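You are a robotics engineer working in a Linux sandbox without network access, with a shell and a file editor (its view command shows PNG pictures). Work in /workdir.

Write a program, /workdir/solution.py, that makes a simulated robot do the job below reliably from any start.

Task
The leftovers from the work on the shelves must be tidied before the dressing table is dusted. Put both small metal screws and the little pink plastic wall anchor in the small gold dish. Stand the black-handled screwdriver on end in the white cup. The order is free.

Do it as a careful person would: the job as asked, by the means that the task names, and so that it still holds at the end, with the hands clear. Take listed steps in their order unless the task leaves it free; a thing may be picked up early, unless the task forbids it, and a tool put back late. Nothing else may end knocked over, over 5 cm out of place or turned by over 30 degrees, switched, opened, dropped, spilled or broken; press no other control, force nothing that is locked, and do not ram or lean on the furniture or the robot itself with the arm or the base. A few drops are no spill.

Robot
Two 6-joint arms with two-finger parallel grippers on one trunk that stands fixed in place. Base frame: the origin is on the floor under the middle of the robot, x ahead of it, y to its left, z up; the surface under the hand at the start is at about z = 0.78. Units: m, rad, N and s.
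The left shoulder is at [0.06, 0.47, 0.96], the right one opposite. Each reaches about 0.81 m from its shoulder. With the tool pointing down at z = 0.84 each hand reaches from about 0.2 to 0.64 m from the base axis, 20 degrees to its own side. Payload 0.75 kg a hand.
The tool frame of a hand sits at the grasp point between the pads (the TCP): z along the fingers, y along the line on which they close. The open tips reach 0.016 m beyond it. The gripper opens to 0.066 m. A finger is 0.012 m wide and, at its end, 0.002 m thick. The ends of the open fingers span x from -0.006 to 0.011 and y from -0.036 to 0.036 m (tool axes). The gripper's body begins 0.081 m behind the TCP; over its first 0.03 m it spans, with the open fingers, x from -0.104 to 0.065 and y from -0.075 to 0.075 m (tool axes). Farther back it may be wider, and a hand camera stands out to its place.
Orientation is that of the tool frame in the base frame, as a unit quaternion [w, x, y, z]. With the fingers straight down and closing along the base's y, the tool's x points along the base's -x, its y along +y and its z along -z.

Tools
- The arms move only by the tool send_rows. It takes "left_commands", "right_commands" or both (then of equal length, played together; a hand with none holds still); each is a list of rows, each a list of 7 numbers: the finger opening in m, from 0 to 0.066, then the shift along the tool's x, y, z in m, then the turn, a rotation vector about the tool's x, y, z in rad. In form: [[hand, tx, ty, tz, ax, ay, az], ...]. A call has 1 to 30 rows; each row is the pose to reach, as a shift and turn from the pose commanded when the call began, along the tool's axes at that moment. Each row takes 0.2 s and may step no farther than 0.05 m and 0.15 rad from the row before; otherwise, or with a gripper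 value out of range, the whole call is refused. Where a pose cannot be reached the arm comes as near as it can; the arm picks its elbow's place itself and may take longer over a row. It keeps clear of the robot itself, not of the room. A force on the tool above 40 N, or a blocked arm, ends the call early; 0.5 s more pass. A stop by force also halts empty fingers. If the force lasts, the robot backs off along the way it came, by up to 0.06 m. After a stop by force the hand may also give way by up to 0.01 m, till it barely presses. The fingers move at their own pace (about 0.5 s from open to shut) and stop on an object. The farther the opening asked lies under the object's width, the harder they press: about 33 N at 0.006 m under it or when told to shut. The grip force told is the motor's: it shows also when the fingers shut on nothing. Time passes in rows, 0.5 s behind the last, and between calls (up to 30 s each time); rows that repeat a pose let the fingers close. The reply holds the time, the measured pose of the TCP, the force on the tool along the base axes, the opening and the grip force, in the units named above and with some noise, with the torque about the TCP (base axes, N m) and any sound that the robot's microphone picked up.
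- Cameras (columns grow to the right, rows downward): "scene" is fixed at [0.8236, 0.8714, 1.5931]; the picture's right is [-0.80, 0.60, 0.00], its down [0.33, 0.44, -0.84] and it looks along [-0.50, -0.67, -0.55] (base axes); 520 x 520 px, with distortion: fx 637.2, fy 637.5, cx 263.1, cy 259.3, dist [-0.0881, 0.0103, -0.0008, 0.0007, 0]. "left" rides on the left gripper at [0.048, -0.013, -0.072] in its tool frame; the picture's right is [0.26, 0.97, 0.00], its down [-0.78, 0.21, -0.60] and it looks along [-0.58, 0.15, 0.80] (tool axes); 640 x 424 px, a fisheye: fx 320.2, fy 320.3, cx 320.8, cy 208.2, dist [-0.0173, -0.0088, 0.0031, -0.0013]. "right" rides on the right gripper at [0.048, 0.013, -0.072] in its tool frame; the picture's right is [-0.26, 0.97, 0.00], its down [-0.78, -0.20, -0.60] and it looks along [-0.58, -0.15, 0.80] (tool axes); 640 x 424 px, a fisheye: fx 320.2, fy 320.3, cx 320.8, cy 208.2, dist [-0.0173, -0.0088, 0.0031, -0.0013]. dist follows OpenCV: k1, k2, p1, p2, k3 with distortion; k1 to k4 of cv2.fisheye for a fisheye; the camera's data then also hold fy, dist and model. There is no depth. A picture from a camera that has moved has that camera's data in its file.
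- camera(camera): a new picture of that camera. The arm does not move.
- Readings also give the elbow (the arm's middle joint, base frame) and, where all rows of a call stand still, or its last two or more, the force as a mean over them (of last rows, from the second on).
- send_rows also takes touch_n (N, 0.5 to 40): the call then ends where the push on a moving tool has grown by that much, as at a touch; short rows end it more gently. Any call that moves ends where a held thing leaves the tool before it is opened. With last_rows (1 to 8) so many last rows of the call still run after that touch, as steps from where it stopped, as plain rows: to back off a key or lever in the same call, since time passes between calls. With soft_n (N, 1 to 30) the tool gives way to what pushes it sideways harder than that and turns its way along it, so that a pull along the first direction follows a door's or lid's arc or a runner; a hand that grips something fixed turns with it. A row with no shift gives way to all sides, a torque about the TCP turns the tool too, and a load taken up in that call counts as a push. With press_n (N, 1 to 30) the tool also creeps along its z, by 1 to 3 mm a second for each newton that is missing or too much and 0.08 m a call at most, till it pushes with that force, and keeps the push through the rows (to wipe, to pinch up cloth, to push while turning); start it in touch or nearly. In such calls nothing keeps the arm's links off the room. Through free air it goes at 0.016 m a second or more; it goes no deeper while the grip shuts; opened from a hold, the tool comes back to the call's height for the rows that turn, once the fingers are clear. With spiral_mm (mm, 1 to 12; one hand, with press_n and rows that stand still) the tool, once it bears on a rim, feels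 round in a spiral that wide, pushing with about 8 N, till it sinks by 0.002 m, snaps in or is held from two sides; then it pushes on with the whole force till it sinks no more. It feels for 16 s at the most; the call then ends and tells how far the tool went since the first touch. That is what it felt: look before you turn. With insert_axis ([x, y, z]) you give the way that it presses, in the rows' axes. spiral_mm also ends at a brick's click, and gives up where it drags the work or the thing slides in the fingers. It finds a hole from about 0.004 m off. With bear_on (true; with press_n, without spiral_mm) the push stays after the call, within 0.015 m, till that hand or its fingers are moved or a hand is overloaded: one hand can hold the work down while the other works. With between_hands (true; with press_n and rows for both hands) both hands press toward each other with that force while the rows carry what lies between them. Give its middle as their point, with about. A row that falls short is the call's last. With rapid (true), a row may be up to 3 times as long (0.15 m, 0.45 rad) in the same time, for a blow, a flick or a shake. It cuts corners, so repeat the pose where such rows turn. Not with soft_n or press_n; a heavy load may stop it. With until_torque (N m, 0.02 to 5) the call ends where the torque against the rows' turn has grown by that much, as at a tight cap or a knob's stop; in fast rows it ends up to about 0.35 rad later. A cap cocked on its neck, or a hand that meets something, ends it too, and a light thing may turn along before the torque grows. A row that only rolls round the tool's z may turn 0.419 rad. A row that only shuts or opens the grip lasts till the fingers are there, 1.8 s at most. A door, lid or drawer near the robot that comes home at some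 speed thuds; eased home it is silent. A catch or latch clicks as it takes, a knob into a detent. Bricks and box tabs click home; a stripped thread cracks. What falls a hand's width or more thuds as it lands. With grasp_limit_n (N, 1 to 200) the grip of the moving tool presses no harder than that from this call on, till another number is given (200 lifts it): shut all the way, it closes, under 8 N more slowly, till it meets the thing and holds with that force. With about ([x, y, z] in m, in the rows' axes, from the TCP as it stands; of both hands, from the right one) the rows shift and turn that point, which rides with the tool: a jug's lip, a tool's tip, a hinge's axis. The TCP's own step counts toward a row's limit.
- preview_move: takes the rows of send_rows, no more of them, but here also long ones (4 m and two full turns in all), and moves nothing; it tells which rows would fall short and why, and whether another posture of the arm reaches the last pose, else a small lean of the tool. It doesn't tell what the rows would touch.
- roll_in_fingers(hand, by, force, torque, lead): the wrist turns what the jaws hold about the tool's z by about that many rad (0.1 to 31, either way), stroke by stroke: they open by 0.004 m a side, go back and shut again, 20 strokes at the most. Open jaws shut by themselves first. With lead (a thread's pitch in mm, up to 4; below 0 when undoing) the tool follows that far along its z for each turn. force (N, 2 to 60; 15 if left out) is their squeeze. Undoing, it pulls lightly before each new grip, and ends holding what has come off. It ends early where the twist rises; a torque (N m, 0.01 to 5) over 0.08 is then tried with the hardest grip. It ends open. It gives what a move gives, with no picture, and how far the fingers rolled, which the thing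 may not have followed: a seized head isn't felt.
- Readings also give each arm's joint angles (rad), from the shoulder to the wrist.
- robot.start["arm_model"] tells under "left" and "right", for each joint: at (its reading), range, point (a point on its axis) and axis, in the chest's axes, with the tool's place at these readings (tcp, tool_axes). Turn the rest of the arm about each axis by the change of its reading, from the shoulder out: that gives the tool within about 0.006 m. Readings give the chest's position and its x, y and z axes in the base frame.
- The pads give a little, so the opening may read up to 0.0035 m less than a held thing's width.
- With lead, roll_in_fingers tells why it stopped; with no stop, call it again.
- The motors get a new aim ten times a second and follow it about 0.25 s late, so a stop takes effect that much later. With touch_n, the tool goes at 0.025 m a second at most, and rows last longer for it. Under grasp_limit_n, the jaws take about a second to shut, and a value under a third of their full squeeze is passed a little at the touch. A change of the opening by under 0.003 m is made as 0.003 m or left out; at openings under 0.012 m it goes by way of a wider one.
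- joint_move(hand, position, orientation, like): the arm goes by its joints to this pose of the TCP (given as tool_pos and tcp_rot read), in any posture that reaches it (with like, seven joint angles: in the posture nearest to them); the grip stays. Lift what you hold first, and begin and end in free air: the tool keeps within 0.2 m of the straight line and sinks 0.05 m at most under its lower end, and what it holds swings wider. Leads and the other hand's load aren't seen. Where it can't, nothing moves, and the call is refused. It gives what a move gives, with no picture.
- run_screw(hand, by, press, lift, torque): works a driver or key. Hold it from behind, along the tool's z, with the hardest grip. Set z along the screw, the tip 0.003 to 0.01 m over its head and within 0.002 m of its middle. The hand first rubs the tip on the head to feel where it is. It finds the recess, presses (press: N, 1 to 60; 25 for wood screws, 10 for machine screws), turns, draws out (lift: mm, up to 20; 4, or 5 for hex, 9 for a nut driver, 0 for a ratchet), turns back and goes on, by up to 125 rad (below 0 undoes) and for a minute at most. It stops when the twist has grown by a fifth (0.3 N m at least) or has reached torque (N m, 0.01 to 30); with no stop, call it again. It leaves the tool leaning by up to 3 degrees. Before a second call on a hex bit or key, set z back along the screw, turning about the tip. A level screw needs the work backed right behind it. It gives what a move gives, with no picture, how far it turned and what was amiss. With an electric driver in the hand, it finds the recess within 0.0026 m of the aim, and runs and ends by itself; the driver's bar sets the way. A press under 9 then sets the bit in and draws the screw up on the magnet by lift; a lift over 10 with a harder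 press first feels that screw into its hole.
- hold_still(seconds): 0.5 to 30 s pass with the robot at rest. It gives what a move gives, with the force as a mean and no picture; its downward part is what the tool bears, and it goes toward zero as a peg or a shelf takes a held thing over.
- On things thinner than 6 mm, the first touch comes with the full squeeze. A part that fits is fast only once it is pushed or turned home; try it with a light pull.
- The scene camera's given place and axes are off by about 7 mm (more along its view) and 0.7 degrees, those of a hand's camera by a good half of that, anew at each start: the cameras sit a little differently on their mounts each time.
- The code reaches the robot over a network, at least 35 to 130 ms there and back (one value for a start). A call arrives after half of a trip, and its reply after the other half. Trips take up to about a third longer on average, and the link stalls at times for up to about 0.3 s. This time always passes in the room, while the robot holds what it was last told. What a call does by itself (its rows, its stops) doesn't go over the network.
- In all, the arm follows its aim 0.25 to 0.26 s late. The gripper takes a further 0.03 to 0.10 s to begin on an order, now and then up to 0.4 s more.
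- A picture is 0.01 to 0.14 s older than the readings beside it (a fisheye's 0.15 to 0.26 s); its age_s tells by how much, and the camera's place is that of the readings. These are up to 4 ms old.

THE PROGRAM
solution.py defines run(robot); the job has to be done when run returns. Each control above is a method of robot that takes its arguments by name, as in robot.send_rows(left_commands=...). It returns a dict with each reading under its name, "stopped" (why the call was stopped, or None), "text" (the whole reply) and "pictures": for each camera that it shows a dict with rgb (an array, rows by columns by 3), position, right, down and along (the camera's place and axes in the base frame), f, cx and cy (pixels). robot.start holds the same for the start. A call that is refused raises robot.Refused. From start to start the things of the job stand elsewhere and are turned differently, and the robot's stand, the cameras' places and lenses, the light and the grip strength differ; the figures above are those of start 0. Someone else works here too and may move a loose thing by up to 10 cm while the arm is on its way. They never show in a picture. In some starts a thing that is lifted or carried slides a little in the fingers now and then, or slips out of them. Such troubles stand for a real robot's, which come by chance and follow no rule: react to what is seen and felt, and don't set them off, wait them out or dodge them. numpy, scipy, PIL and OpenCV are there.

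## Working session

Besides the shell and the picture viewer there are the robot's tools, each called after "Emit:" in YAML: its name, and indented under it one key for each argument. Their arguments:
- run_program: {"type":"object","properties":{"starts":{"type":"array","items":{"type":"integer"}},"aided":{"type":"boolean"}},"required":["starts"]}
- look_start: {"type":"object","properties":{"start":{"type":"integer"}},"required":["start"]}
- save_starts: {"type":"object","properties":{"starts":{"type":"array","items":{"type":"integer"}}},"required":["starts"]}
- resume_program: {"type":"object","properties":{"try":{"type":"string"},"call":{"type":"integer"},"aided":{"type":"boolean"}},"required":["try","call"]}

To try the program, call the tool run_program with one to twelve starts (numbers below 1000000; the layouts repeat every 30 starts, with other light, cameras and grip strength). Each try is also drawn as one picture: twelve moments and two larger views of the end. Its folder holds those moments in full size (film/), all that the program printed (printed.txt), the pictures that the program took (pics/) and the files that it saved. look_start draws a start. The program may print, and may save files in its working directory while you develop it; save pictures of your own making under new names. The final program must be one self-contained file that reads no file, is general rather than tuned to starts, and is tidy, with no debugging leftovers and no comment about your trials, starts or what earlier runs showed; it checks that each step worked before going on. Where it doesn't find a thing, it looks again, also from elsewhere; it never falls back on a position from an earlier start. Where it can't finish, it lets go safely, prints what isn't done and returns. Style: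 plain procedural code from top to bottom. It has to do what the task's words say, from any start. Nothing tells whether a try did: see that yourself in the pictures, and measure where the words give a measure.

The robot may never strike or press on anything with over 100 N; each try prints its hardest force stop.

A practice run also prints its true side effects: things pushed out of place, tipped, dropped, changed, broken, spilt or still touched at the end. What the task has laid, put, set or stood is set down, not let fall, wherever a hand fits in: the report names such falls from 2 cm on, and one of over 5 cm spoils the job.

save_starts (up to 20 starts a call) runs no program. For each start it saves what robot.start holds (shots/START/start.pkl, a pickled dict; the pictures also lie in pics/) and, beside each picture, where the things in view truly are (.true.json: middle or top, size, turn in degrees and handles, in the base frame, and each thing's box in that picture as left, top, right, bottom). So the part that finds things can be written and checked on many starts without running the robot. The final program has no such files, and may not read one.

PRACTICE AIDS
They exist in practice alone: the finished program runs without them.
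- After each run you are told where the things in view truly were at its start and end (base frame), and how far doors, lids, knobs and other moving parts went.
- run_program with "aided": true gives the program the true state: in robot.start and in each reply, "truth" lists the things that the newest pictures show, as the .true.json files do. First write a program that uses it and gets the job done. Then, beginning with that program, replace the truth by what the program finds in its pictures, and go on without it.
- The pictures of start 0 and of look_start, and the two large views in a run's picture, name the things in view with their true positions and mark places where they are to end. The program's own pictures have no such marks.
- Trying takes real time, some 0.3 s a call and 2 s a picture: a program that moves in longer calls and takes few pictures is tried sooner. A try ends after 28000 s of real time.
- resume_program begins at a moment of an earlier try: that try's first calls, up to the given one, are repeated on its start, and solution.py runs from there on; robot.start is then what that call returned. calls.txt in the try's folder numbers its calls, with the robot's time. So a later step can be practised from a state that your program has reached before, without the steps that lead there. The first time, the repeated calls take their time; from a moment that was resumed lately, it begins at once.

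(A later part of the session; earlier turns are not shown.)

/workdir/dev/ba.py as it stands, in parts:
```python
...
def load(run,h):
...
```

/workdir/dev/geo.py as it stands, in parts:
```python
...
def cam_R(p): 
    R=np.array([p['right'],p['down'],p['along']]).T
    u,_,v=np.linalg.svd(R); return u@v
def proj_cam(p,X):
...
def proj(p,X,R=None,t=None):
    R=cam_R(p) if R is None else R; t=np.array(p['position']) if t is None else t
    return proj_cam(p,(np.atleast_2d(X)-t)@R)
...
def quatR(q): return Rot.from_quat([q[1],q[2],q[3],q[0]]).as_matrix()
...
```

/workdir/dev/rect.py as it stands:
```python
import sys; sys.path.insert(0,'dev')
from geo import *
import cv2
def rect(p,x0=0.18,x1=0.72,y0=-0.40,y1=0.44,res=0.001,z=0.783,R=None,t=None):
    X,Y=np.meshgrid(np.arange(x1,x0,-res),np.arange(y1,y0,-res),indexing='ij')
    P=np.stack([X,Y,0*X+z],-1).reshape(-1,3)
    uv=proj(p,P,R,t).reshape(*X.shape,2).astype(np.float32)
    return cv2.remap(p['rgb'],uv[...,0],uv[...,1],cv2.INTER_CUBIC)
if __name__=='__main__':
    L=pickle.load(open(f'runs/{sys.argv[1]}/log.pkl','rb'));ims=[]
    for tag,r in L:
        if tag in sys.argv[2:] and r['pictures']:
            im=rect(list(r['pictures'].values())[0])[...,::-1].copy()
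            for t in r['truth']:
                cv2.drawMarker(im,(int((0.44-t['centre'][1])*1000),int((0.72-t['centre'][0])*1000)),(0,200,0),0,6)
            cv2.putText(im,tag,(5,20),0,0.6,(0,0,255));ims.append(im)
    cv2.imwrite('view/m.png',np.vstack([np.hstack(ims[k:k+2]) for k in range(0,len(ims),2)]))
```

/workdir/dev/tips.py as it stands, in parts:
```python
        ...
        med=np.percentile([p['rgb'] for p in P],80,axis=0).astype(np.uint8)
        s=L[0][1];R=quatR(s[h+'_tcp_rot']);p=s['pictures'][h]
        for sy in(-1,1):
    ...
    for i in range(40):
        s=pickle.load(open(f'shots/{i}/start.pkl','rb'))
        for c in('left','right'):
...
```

View /workdir/view/m.png

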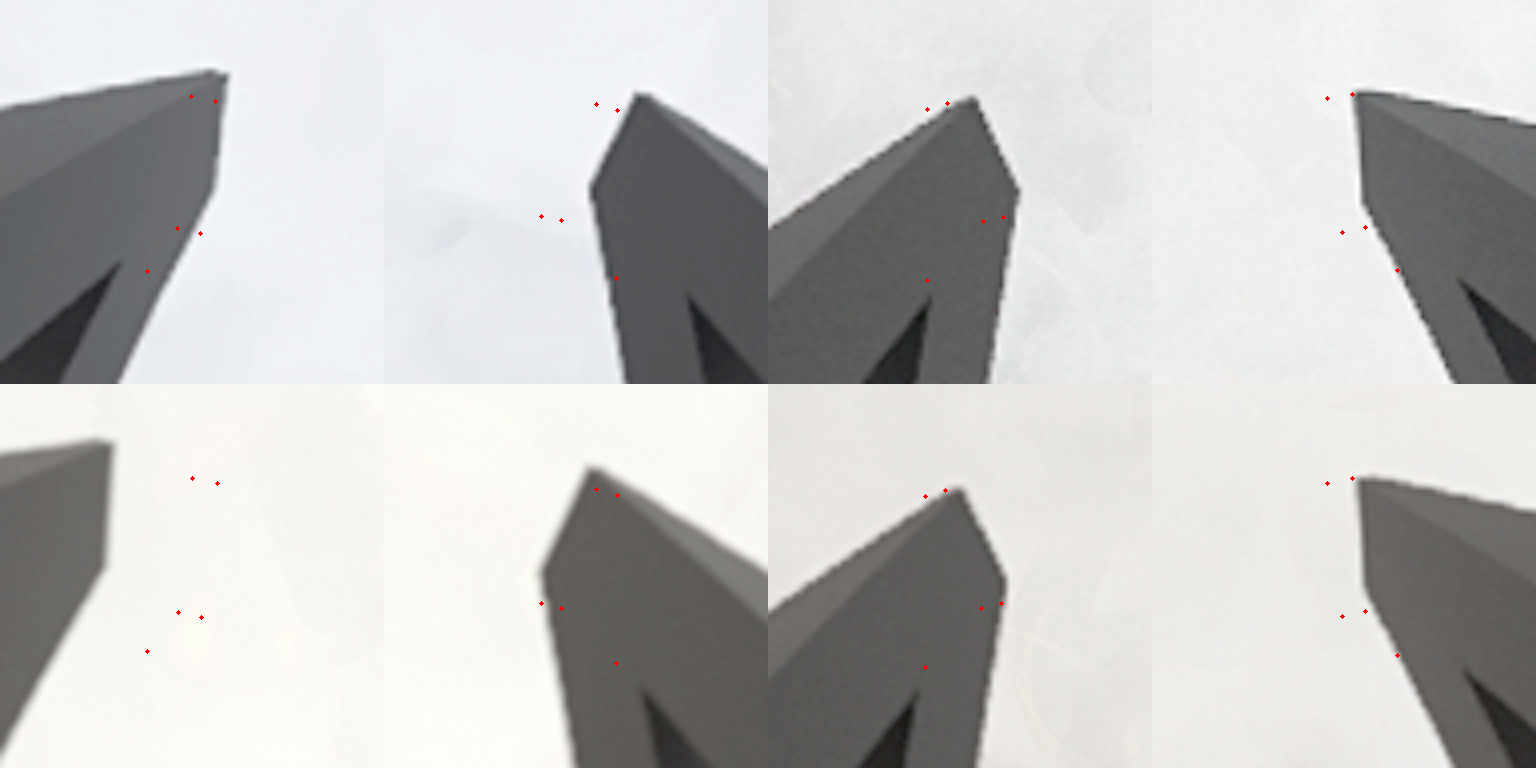

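View /workdir/view/m2.png

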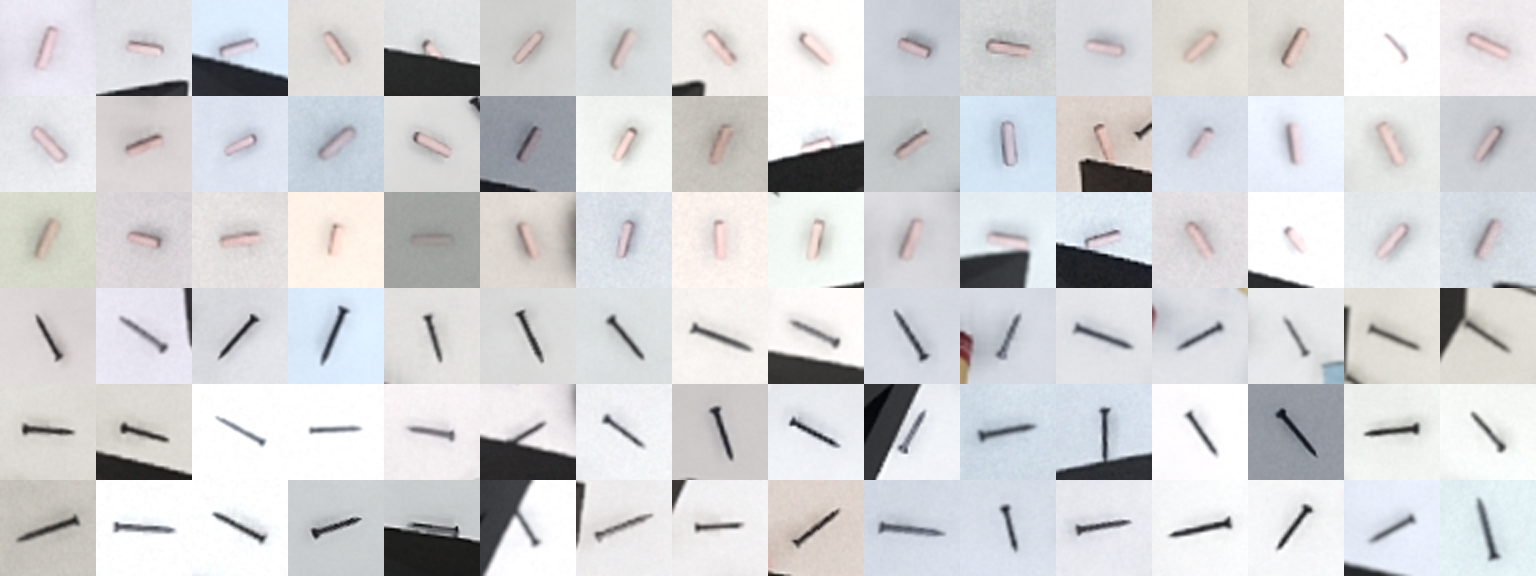

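```bash
cd /workdir; cat > dev/tipfit.py <<'E'
import sys; sys.path.insert(0,'dev')
from geo import *
import cv2
from scipy import ndimage as ndi
np.set_printoptions(precision=2,suppress=True,linewidth=170)
MT={'left':np.array([0.048,-0.013,-0.072]),'right':np.array([0.048,0.013,-0.072])}
def edges(g,w):
    xa,xb,k1,k2,m,th=g;P=[];N=[]
    for s in(-1,1):
        y=s*w/2
        for a,b,n in(([xa,y,.016],[xb,y,.016],[0,0,1]),([xa,y,.016],[xa-k1*.03,y,-.014],[-1,0,0]),([xb,y+s*th,.016],[xb+k2*.03,y+s*(th+m*.03),-.014],[1,s,0])):
            t=np.linspace(.15,.85,8)[:,None];P.append(np.array(a)+t*(np.array(b)-a));N.append(np.tile(n,(8,1)))
    return np.vstack(P),np.vstack(N)
def pix(p,Rm,t,g):
    P,N=edges(g,0.066);uv=proj_cam(p,(P-t)@Rm);d=uv.reshape(6,8,2);d=np.repeat(d[:,-1]-d[:,0],8,0);n=np.c_[-d[:,1],d[:,0]];n/=np.linalg.norm(n,axis=1)[:,None]
    o=proj_cam(p,(P+N*.001-t)@Rm)-uv
    return uv,n*np.sign((n*o).sum(1))[:,None]
D=[]
g=np.array([-.003,.008,.4,.4,.38,.002])
for i in range(40):
    s=pickle.load(open(f'shots/{i}/start.pkl','rb'))
    for h in MT:
        p=s['pictures'][h];Rm=quatR(s[h+'_tcp_rot']).T@cam_R(p);gr=p['rgb'].mean(2);gr=np.minimum(gr/np.percentile(gr,80),.8)
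        S=lambda im,uv:ndi.map_coordinates(im,[uv[...,1],uv[...,0]],order=1)
        P,N=edges(g,.066);uv0,n=pix(p,Rm,MT[h],g);T=np.stack(np.meshgrid(*[np.arange(-12,13,1.)/1000]*3),-1).reshape(-1,3)+MT[h]
        uv=proj_cam(p,((P[None,::2]-T[:,None])@Rm).reshape(-1,3)).reshape(len(T),-1,2);b=cv2.GaussianBlur(gr,(0,0),1.5)
        t=T[(S(b,uv+2*n[::2])-S(b,uv-2*n[::2])).mean(1).argmax()]
        uv,n=pix(p,Rm,t,g);o=np.arange(-7,7.1,.25);pr=S(gr,uv[:,None]+o[:,None]*n[:,None]);dd=np.diff(pr,axis=1).clip(0)**2;e=(dd*(o[1:]-.125)).sum(1)/(dd.sum(1)+1e-9)
        D.append((h,p,Rm,t,uv+e[:,None]*n,pr[:,-1]-pr[:,0]>.4))
for it in range(8):
    def res(d,t,g):
        uv,n=pix(d[1],d[2],t,g);return ((uv-d[4])*n).sum(1)*d[5]
    f=lambda gg,d:least_squares(lambda t:res(d,t,gg),d[3],loss='soft_l1',x_scale=.001)
    if it==0:
        r=least_squares(lambda gg:np.concatenate([f(gg,d).fun for d in D[:24]]+[[(gg[0]+gg[1]-.005)*1e4]]),g,x_scale=[.001,.001,.05,.05,.05,.001],diff_step=1e-2,loss='soft_l1',max_nfev=8);g=r.x
E_=np.array([f(g,d).x-MT[d[0]] for d in D])*1000
print('g',g*[1e3,1e3,1,1,1,1e3],'rms',np.sqrt(np.mean(r.fun**2)));print('mean',E_[::2].mean(0),E_[1::2].mean(0),'sd',E_.std(0),'max',np.abs(E_).max(0))
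for i in(4,5,8): print(i,E_[2*i],E_[2*i+1])
print(np.mean([d[2] for d in D[::2]],0).T.round(4).tolist())
E
python3 dev/tipfit.py
cat > dev/objs.py <<'E'
import sys; sys.path.insert(0,'dev')
from rect import *
res=pickle.load(open('dev/ba.pkl','rb'));ims=[]
def crop(v,c,z,half,yaw=0,r=0.0005):
    a,b=np.meshgrid(np.arange(-half[0],half[0],r),np.arange(-half[1],half[1],r));u=np.array([np.cos(yaw),np.sin(yaw),0]);w=np.array([u[1],-u[0],0])
    P=np.array([*c,z])+a[...,None]*u+b[...,None]*w;uv=proj(v['p'],P.reshape(-1,3),v['Rtrue'],v['ttrue']).reshape(*a.shape,2).astype(np.float32)
    return cv2.remap(v['p']['rgb'],uv[...,0],uv[...,1],cv2.INTER_CUBIC)[...,::-1].copy()
def best(V,c,z,half,yaw,n):
    C=[crop(v,c,z,half,yaw) for v in V];return sorted(C,key=lambda i:(i.max(2)<60).mean())[:n]
A=best(res['004_start4','right'],(.413,-.152),.79,(.1,.025),np.radians(-80),4)+best(res['004_start8','right'],(.38,-.083),.79,(.1,.025),np.radians(-168),4)
B=best(res['004_start4','right'],(.314,-.243),.885,(.05,.05),0,3)+best(res['004_start5','right'],(.422,-.268),.885,(.05,.05),0,5)
C=best(res['004_start4','left'],(.433,.255),.804,(.05,.05),0,4)+best(res['004_start8','left'],(.476,.098),.804,(.05,.05),0,4)
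for i in B+C: cv2.circle(i,(100,100),80,(0,0,255),1)
cv2.imwrite('view/m.png',np.vstack([np.hstack(A[:4]),np.hstack(A[4:]),np.hstack(B),np.hstack(C)]))
E
python3 dev/objs.py
```

```text
g [-3.97  8.97  0.23  0.21  0.52  1.76] rms 1.0753116507610745
mean [-2.12 -0.08 -0.49] [-1.91 -0.76 -0.38] sd [3.55 2.63 3.46] max [9.57 7.31 8.39]
4 [ 3.65  1.16 -1.27] [-3.78  0.23 -3.29]
5 [-2.87 -1.7   2.13] [ 3.81 -2.4  -0.52]
8 [-7.42  6.5   7.64] [-0.87 -2.37  0.4 ]
[[0.256, 0.9667, -0.0001], [-0.7756, 0.2053, -0.5968], [-0.5769, 0.1529, 0.8024]]
```

View /workdir/view/m.png

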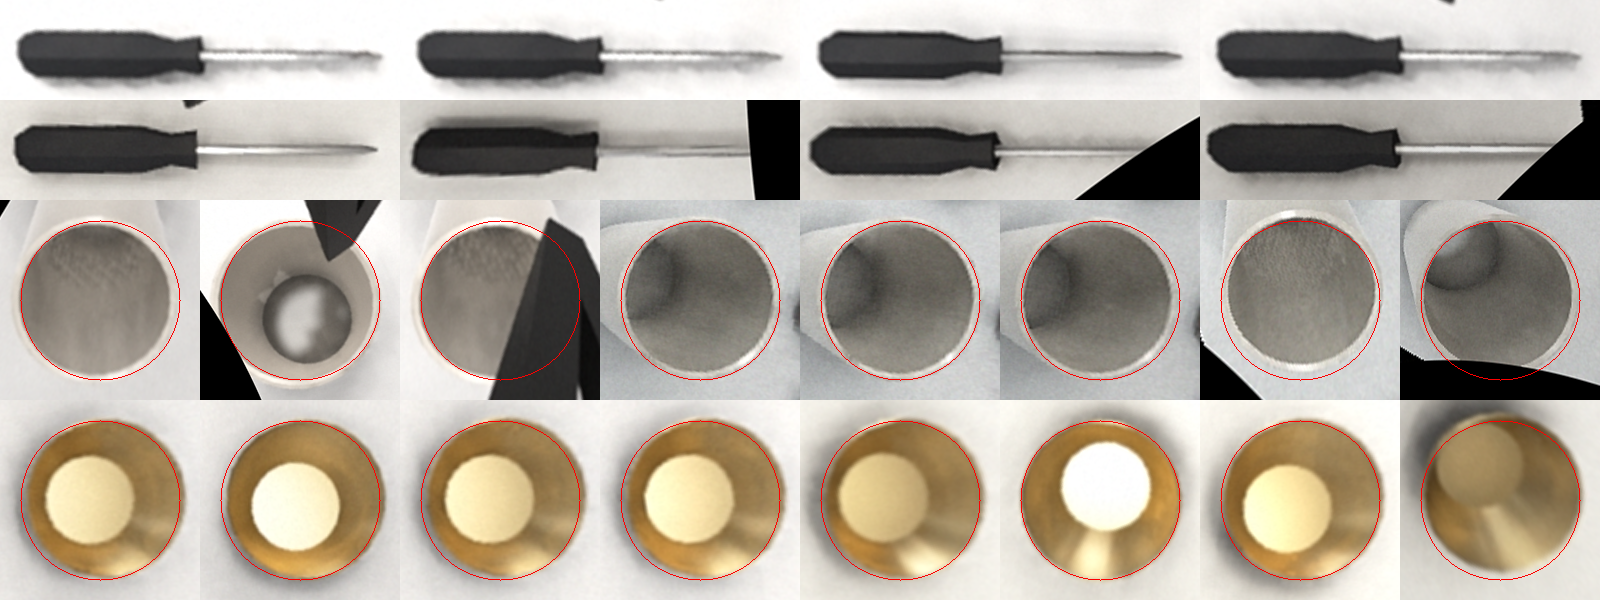

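```bash
cd /workdir; cat > dev/tips2.py <<'E'
import sys; sys.path.insert(0,'dev')
from ba import *
res=pickle.load(open('dev/ba.pkl','rb'));ims=[]
MT={'left':np.array([0.048,-0.013,-0.072]),'right':np.array([0.048,0.013,-0.072])}
off={('004_start5','left'):[-1.5,-1.3,1.5],('004_start4','right'):[-.4,1.2,-3.1],('004_start8','left'):[-4.9,5.5,7.4]}
for k,o in off.items():
    V=res[k];med=np.percentile([v['p']['rgb'] for v in V],80,axis=0).astype(np.uint8)
    Rm=Rot.from_matrix([v['Rt'].T@v['R'] for v in V]).mean().as_matrix()
    print(k,np.mean([v['Rt'].T@(v['t']-v['tcp']) for v in V],0)*1000)
    for s in(-1,1):
        x,z=np.meshgrid(np.arange(-30,35,.25)/1000,np.arange(-60,25,.25)/1000)
        uv=proj_cam(V[0]['p'],(np.stack([x,0*x+s*.033,z],-1).reshape(-1,3)-MT[k[1]]-np.array(o)/1000)@Rm).reshape(*x.shape,2).astype(np.float32)
        im=cv2.remap(med,uv[...,0],uv[...,1],cv2.INTER_CUBIC)[...,::-1];im=(255*(im/255.)**0.55).astype(np.uint8).copy()
        for a in range(-30,35,10):
            for b in range(-54,25,10): cv2.circle(im,((a+30)*4,(b+60)*4),2 if a==0 else 1,(0,0,255),-1)
        ims.append(im)
cv2.imwrite('view/m.png',np.hstack(ims))
E
python3 dev/tips2.py
```

```text
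('004_start5', 'left') [ 48.5 -13.3 -72.8]
('004_start4', 'right') [ 48.5  13.  -72. ]
('004_start8', 'left') [ 47.6 -12.  -73.1]
```

View /workdir/view/m.png

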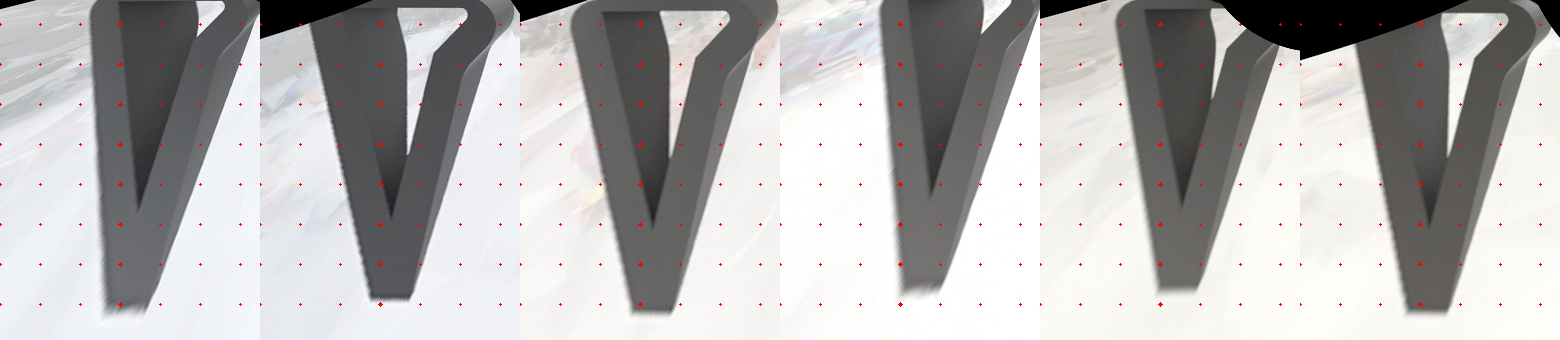

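```bash
cd /workdir; python3 - <<'E'
s=open('dev/tipfit.py').read()
s=s.replace("xa,xb,k1,k2,m,th=g","xa,xb,k1,k2,m,th,toe=g").replace("[xa-k1*.03,y,-.014]","[xa-k1*.03,y+s*toe*.03,-.014]").replace("g=np.array([-.003,.008,.4,.4,.38,.002])","g=np.array([-.0025,.0075,.25,.25,.45,.0018,.1])")
a=s.index("for it in range(8):");b=s.index("E_=np.array")
s=s[:a]+'''def res(d,t,g):
    uv,n=pix(d[1],d[2],t,g);return ((uv-d[4])*n).sum(1)*d[5]
f=lambda gg,d:least_squares(lambda t:res(d,t,gg),d[3],loss='soft_l1',x_scale=.001)
N=24
r=least_squares(lambda x:np.concatenate([res(d,x[7+3*k:10+3*k],x[:7]) for k,d in enumerate(D[:N])]+[[(x[0]+x[1]-.005)*1e4]]),np.r_[g,np.concatenate([d[3] for d in D[:N]])],x_scale=np.r_[.001,.001,.05,.05,.05,.001,.05,[.001]*3*N],loss='soft_l1',f_scale=.3,max_nfev=30);g=r.x[:7]
'''+s[b:].replace("[1e3,1e3,1,1,1,1e3]","[1e3,1e3,1,1,1,1e3,1]")
open('dev/tipfit.py','w').write(s.replace("precision=2","precision=3"))
E
python3 dev/tipfit.py
```

```text
g [-1.959  6.959  0.386  0.209  0.424  4.068  0.112] rms 0.41228032793408986
mean [ 0.174 -0.308 -0.529] [-0.036 -0.742 -0.107] sd [3.173 2.483 3.508] max [7.321 6.349 8.281]
4 [ 3.074  1.166 -1.522] [-0.811  0.587 -3.405]
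5 [-0.798 -1.833  1.911] [ 2.441 -2.292 -0.726]
8 [-4.745  6.349  7.663] [ 2.503 -2.273  0.665]
[[0.256, 0.9667, -0.0001], [-0.7756, 0.2053, -0.5968], [-0.5769, 0.1529, 0.8024]]
```

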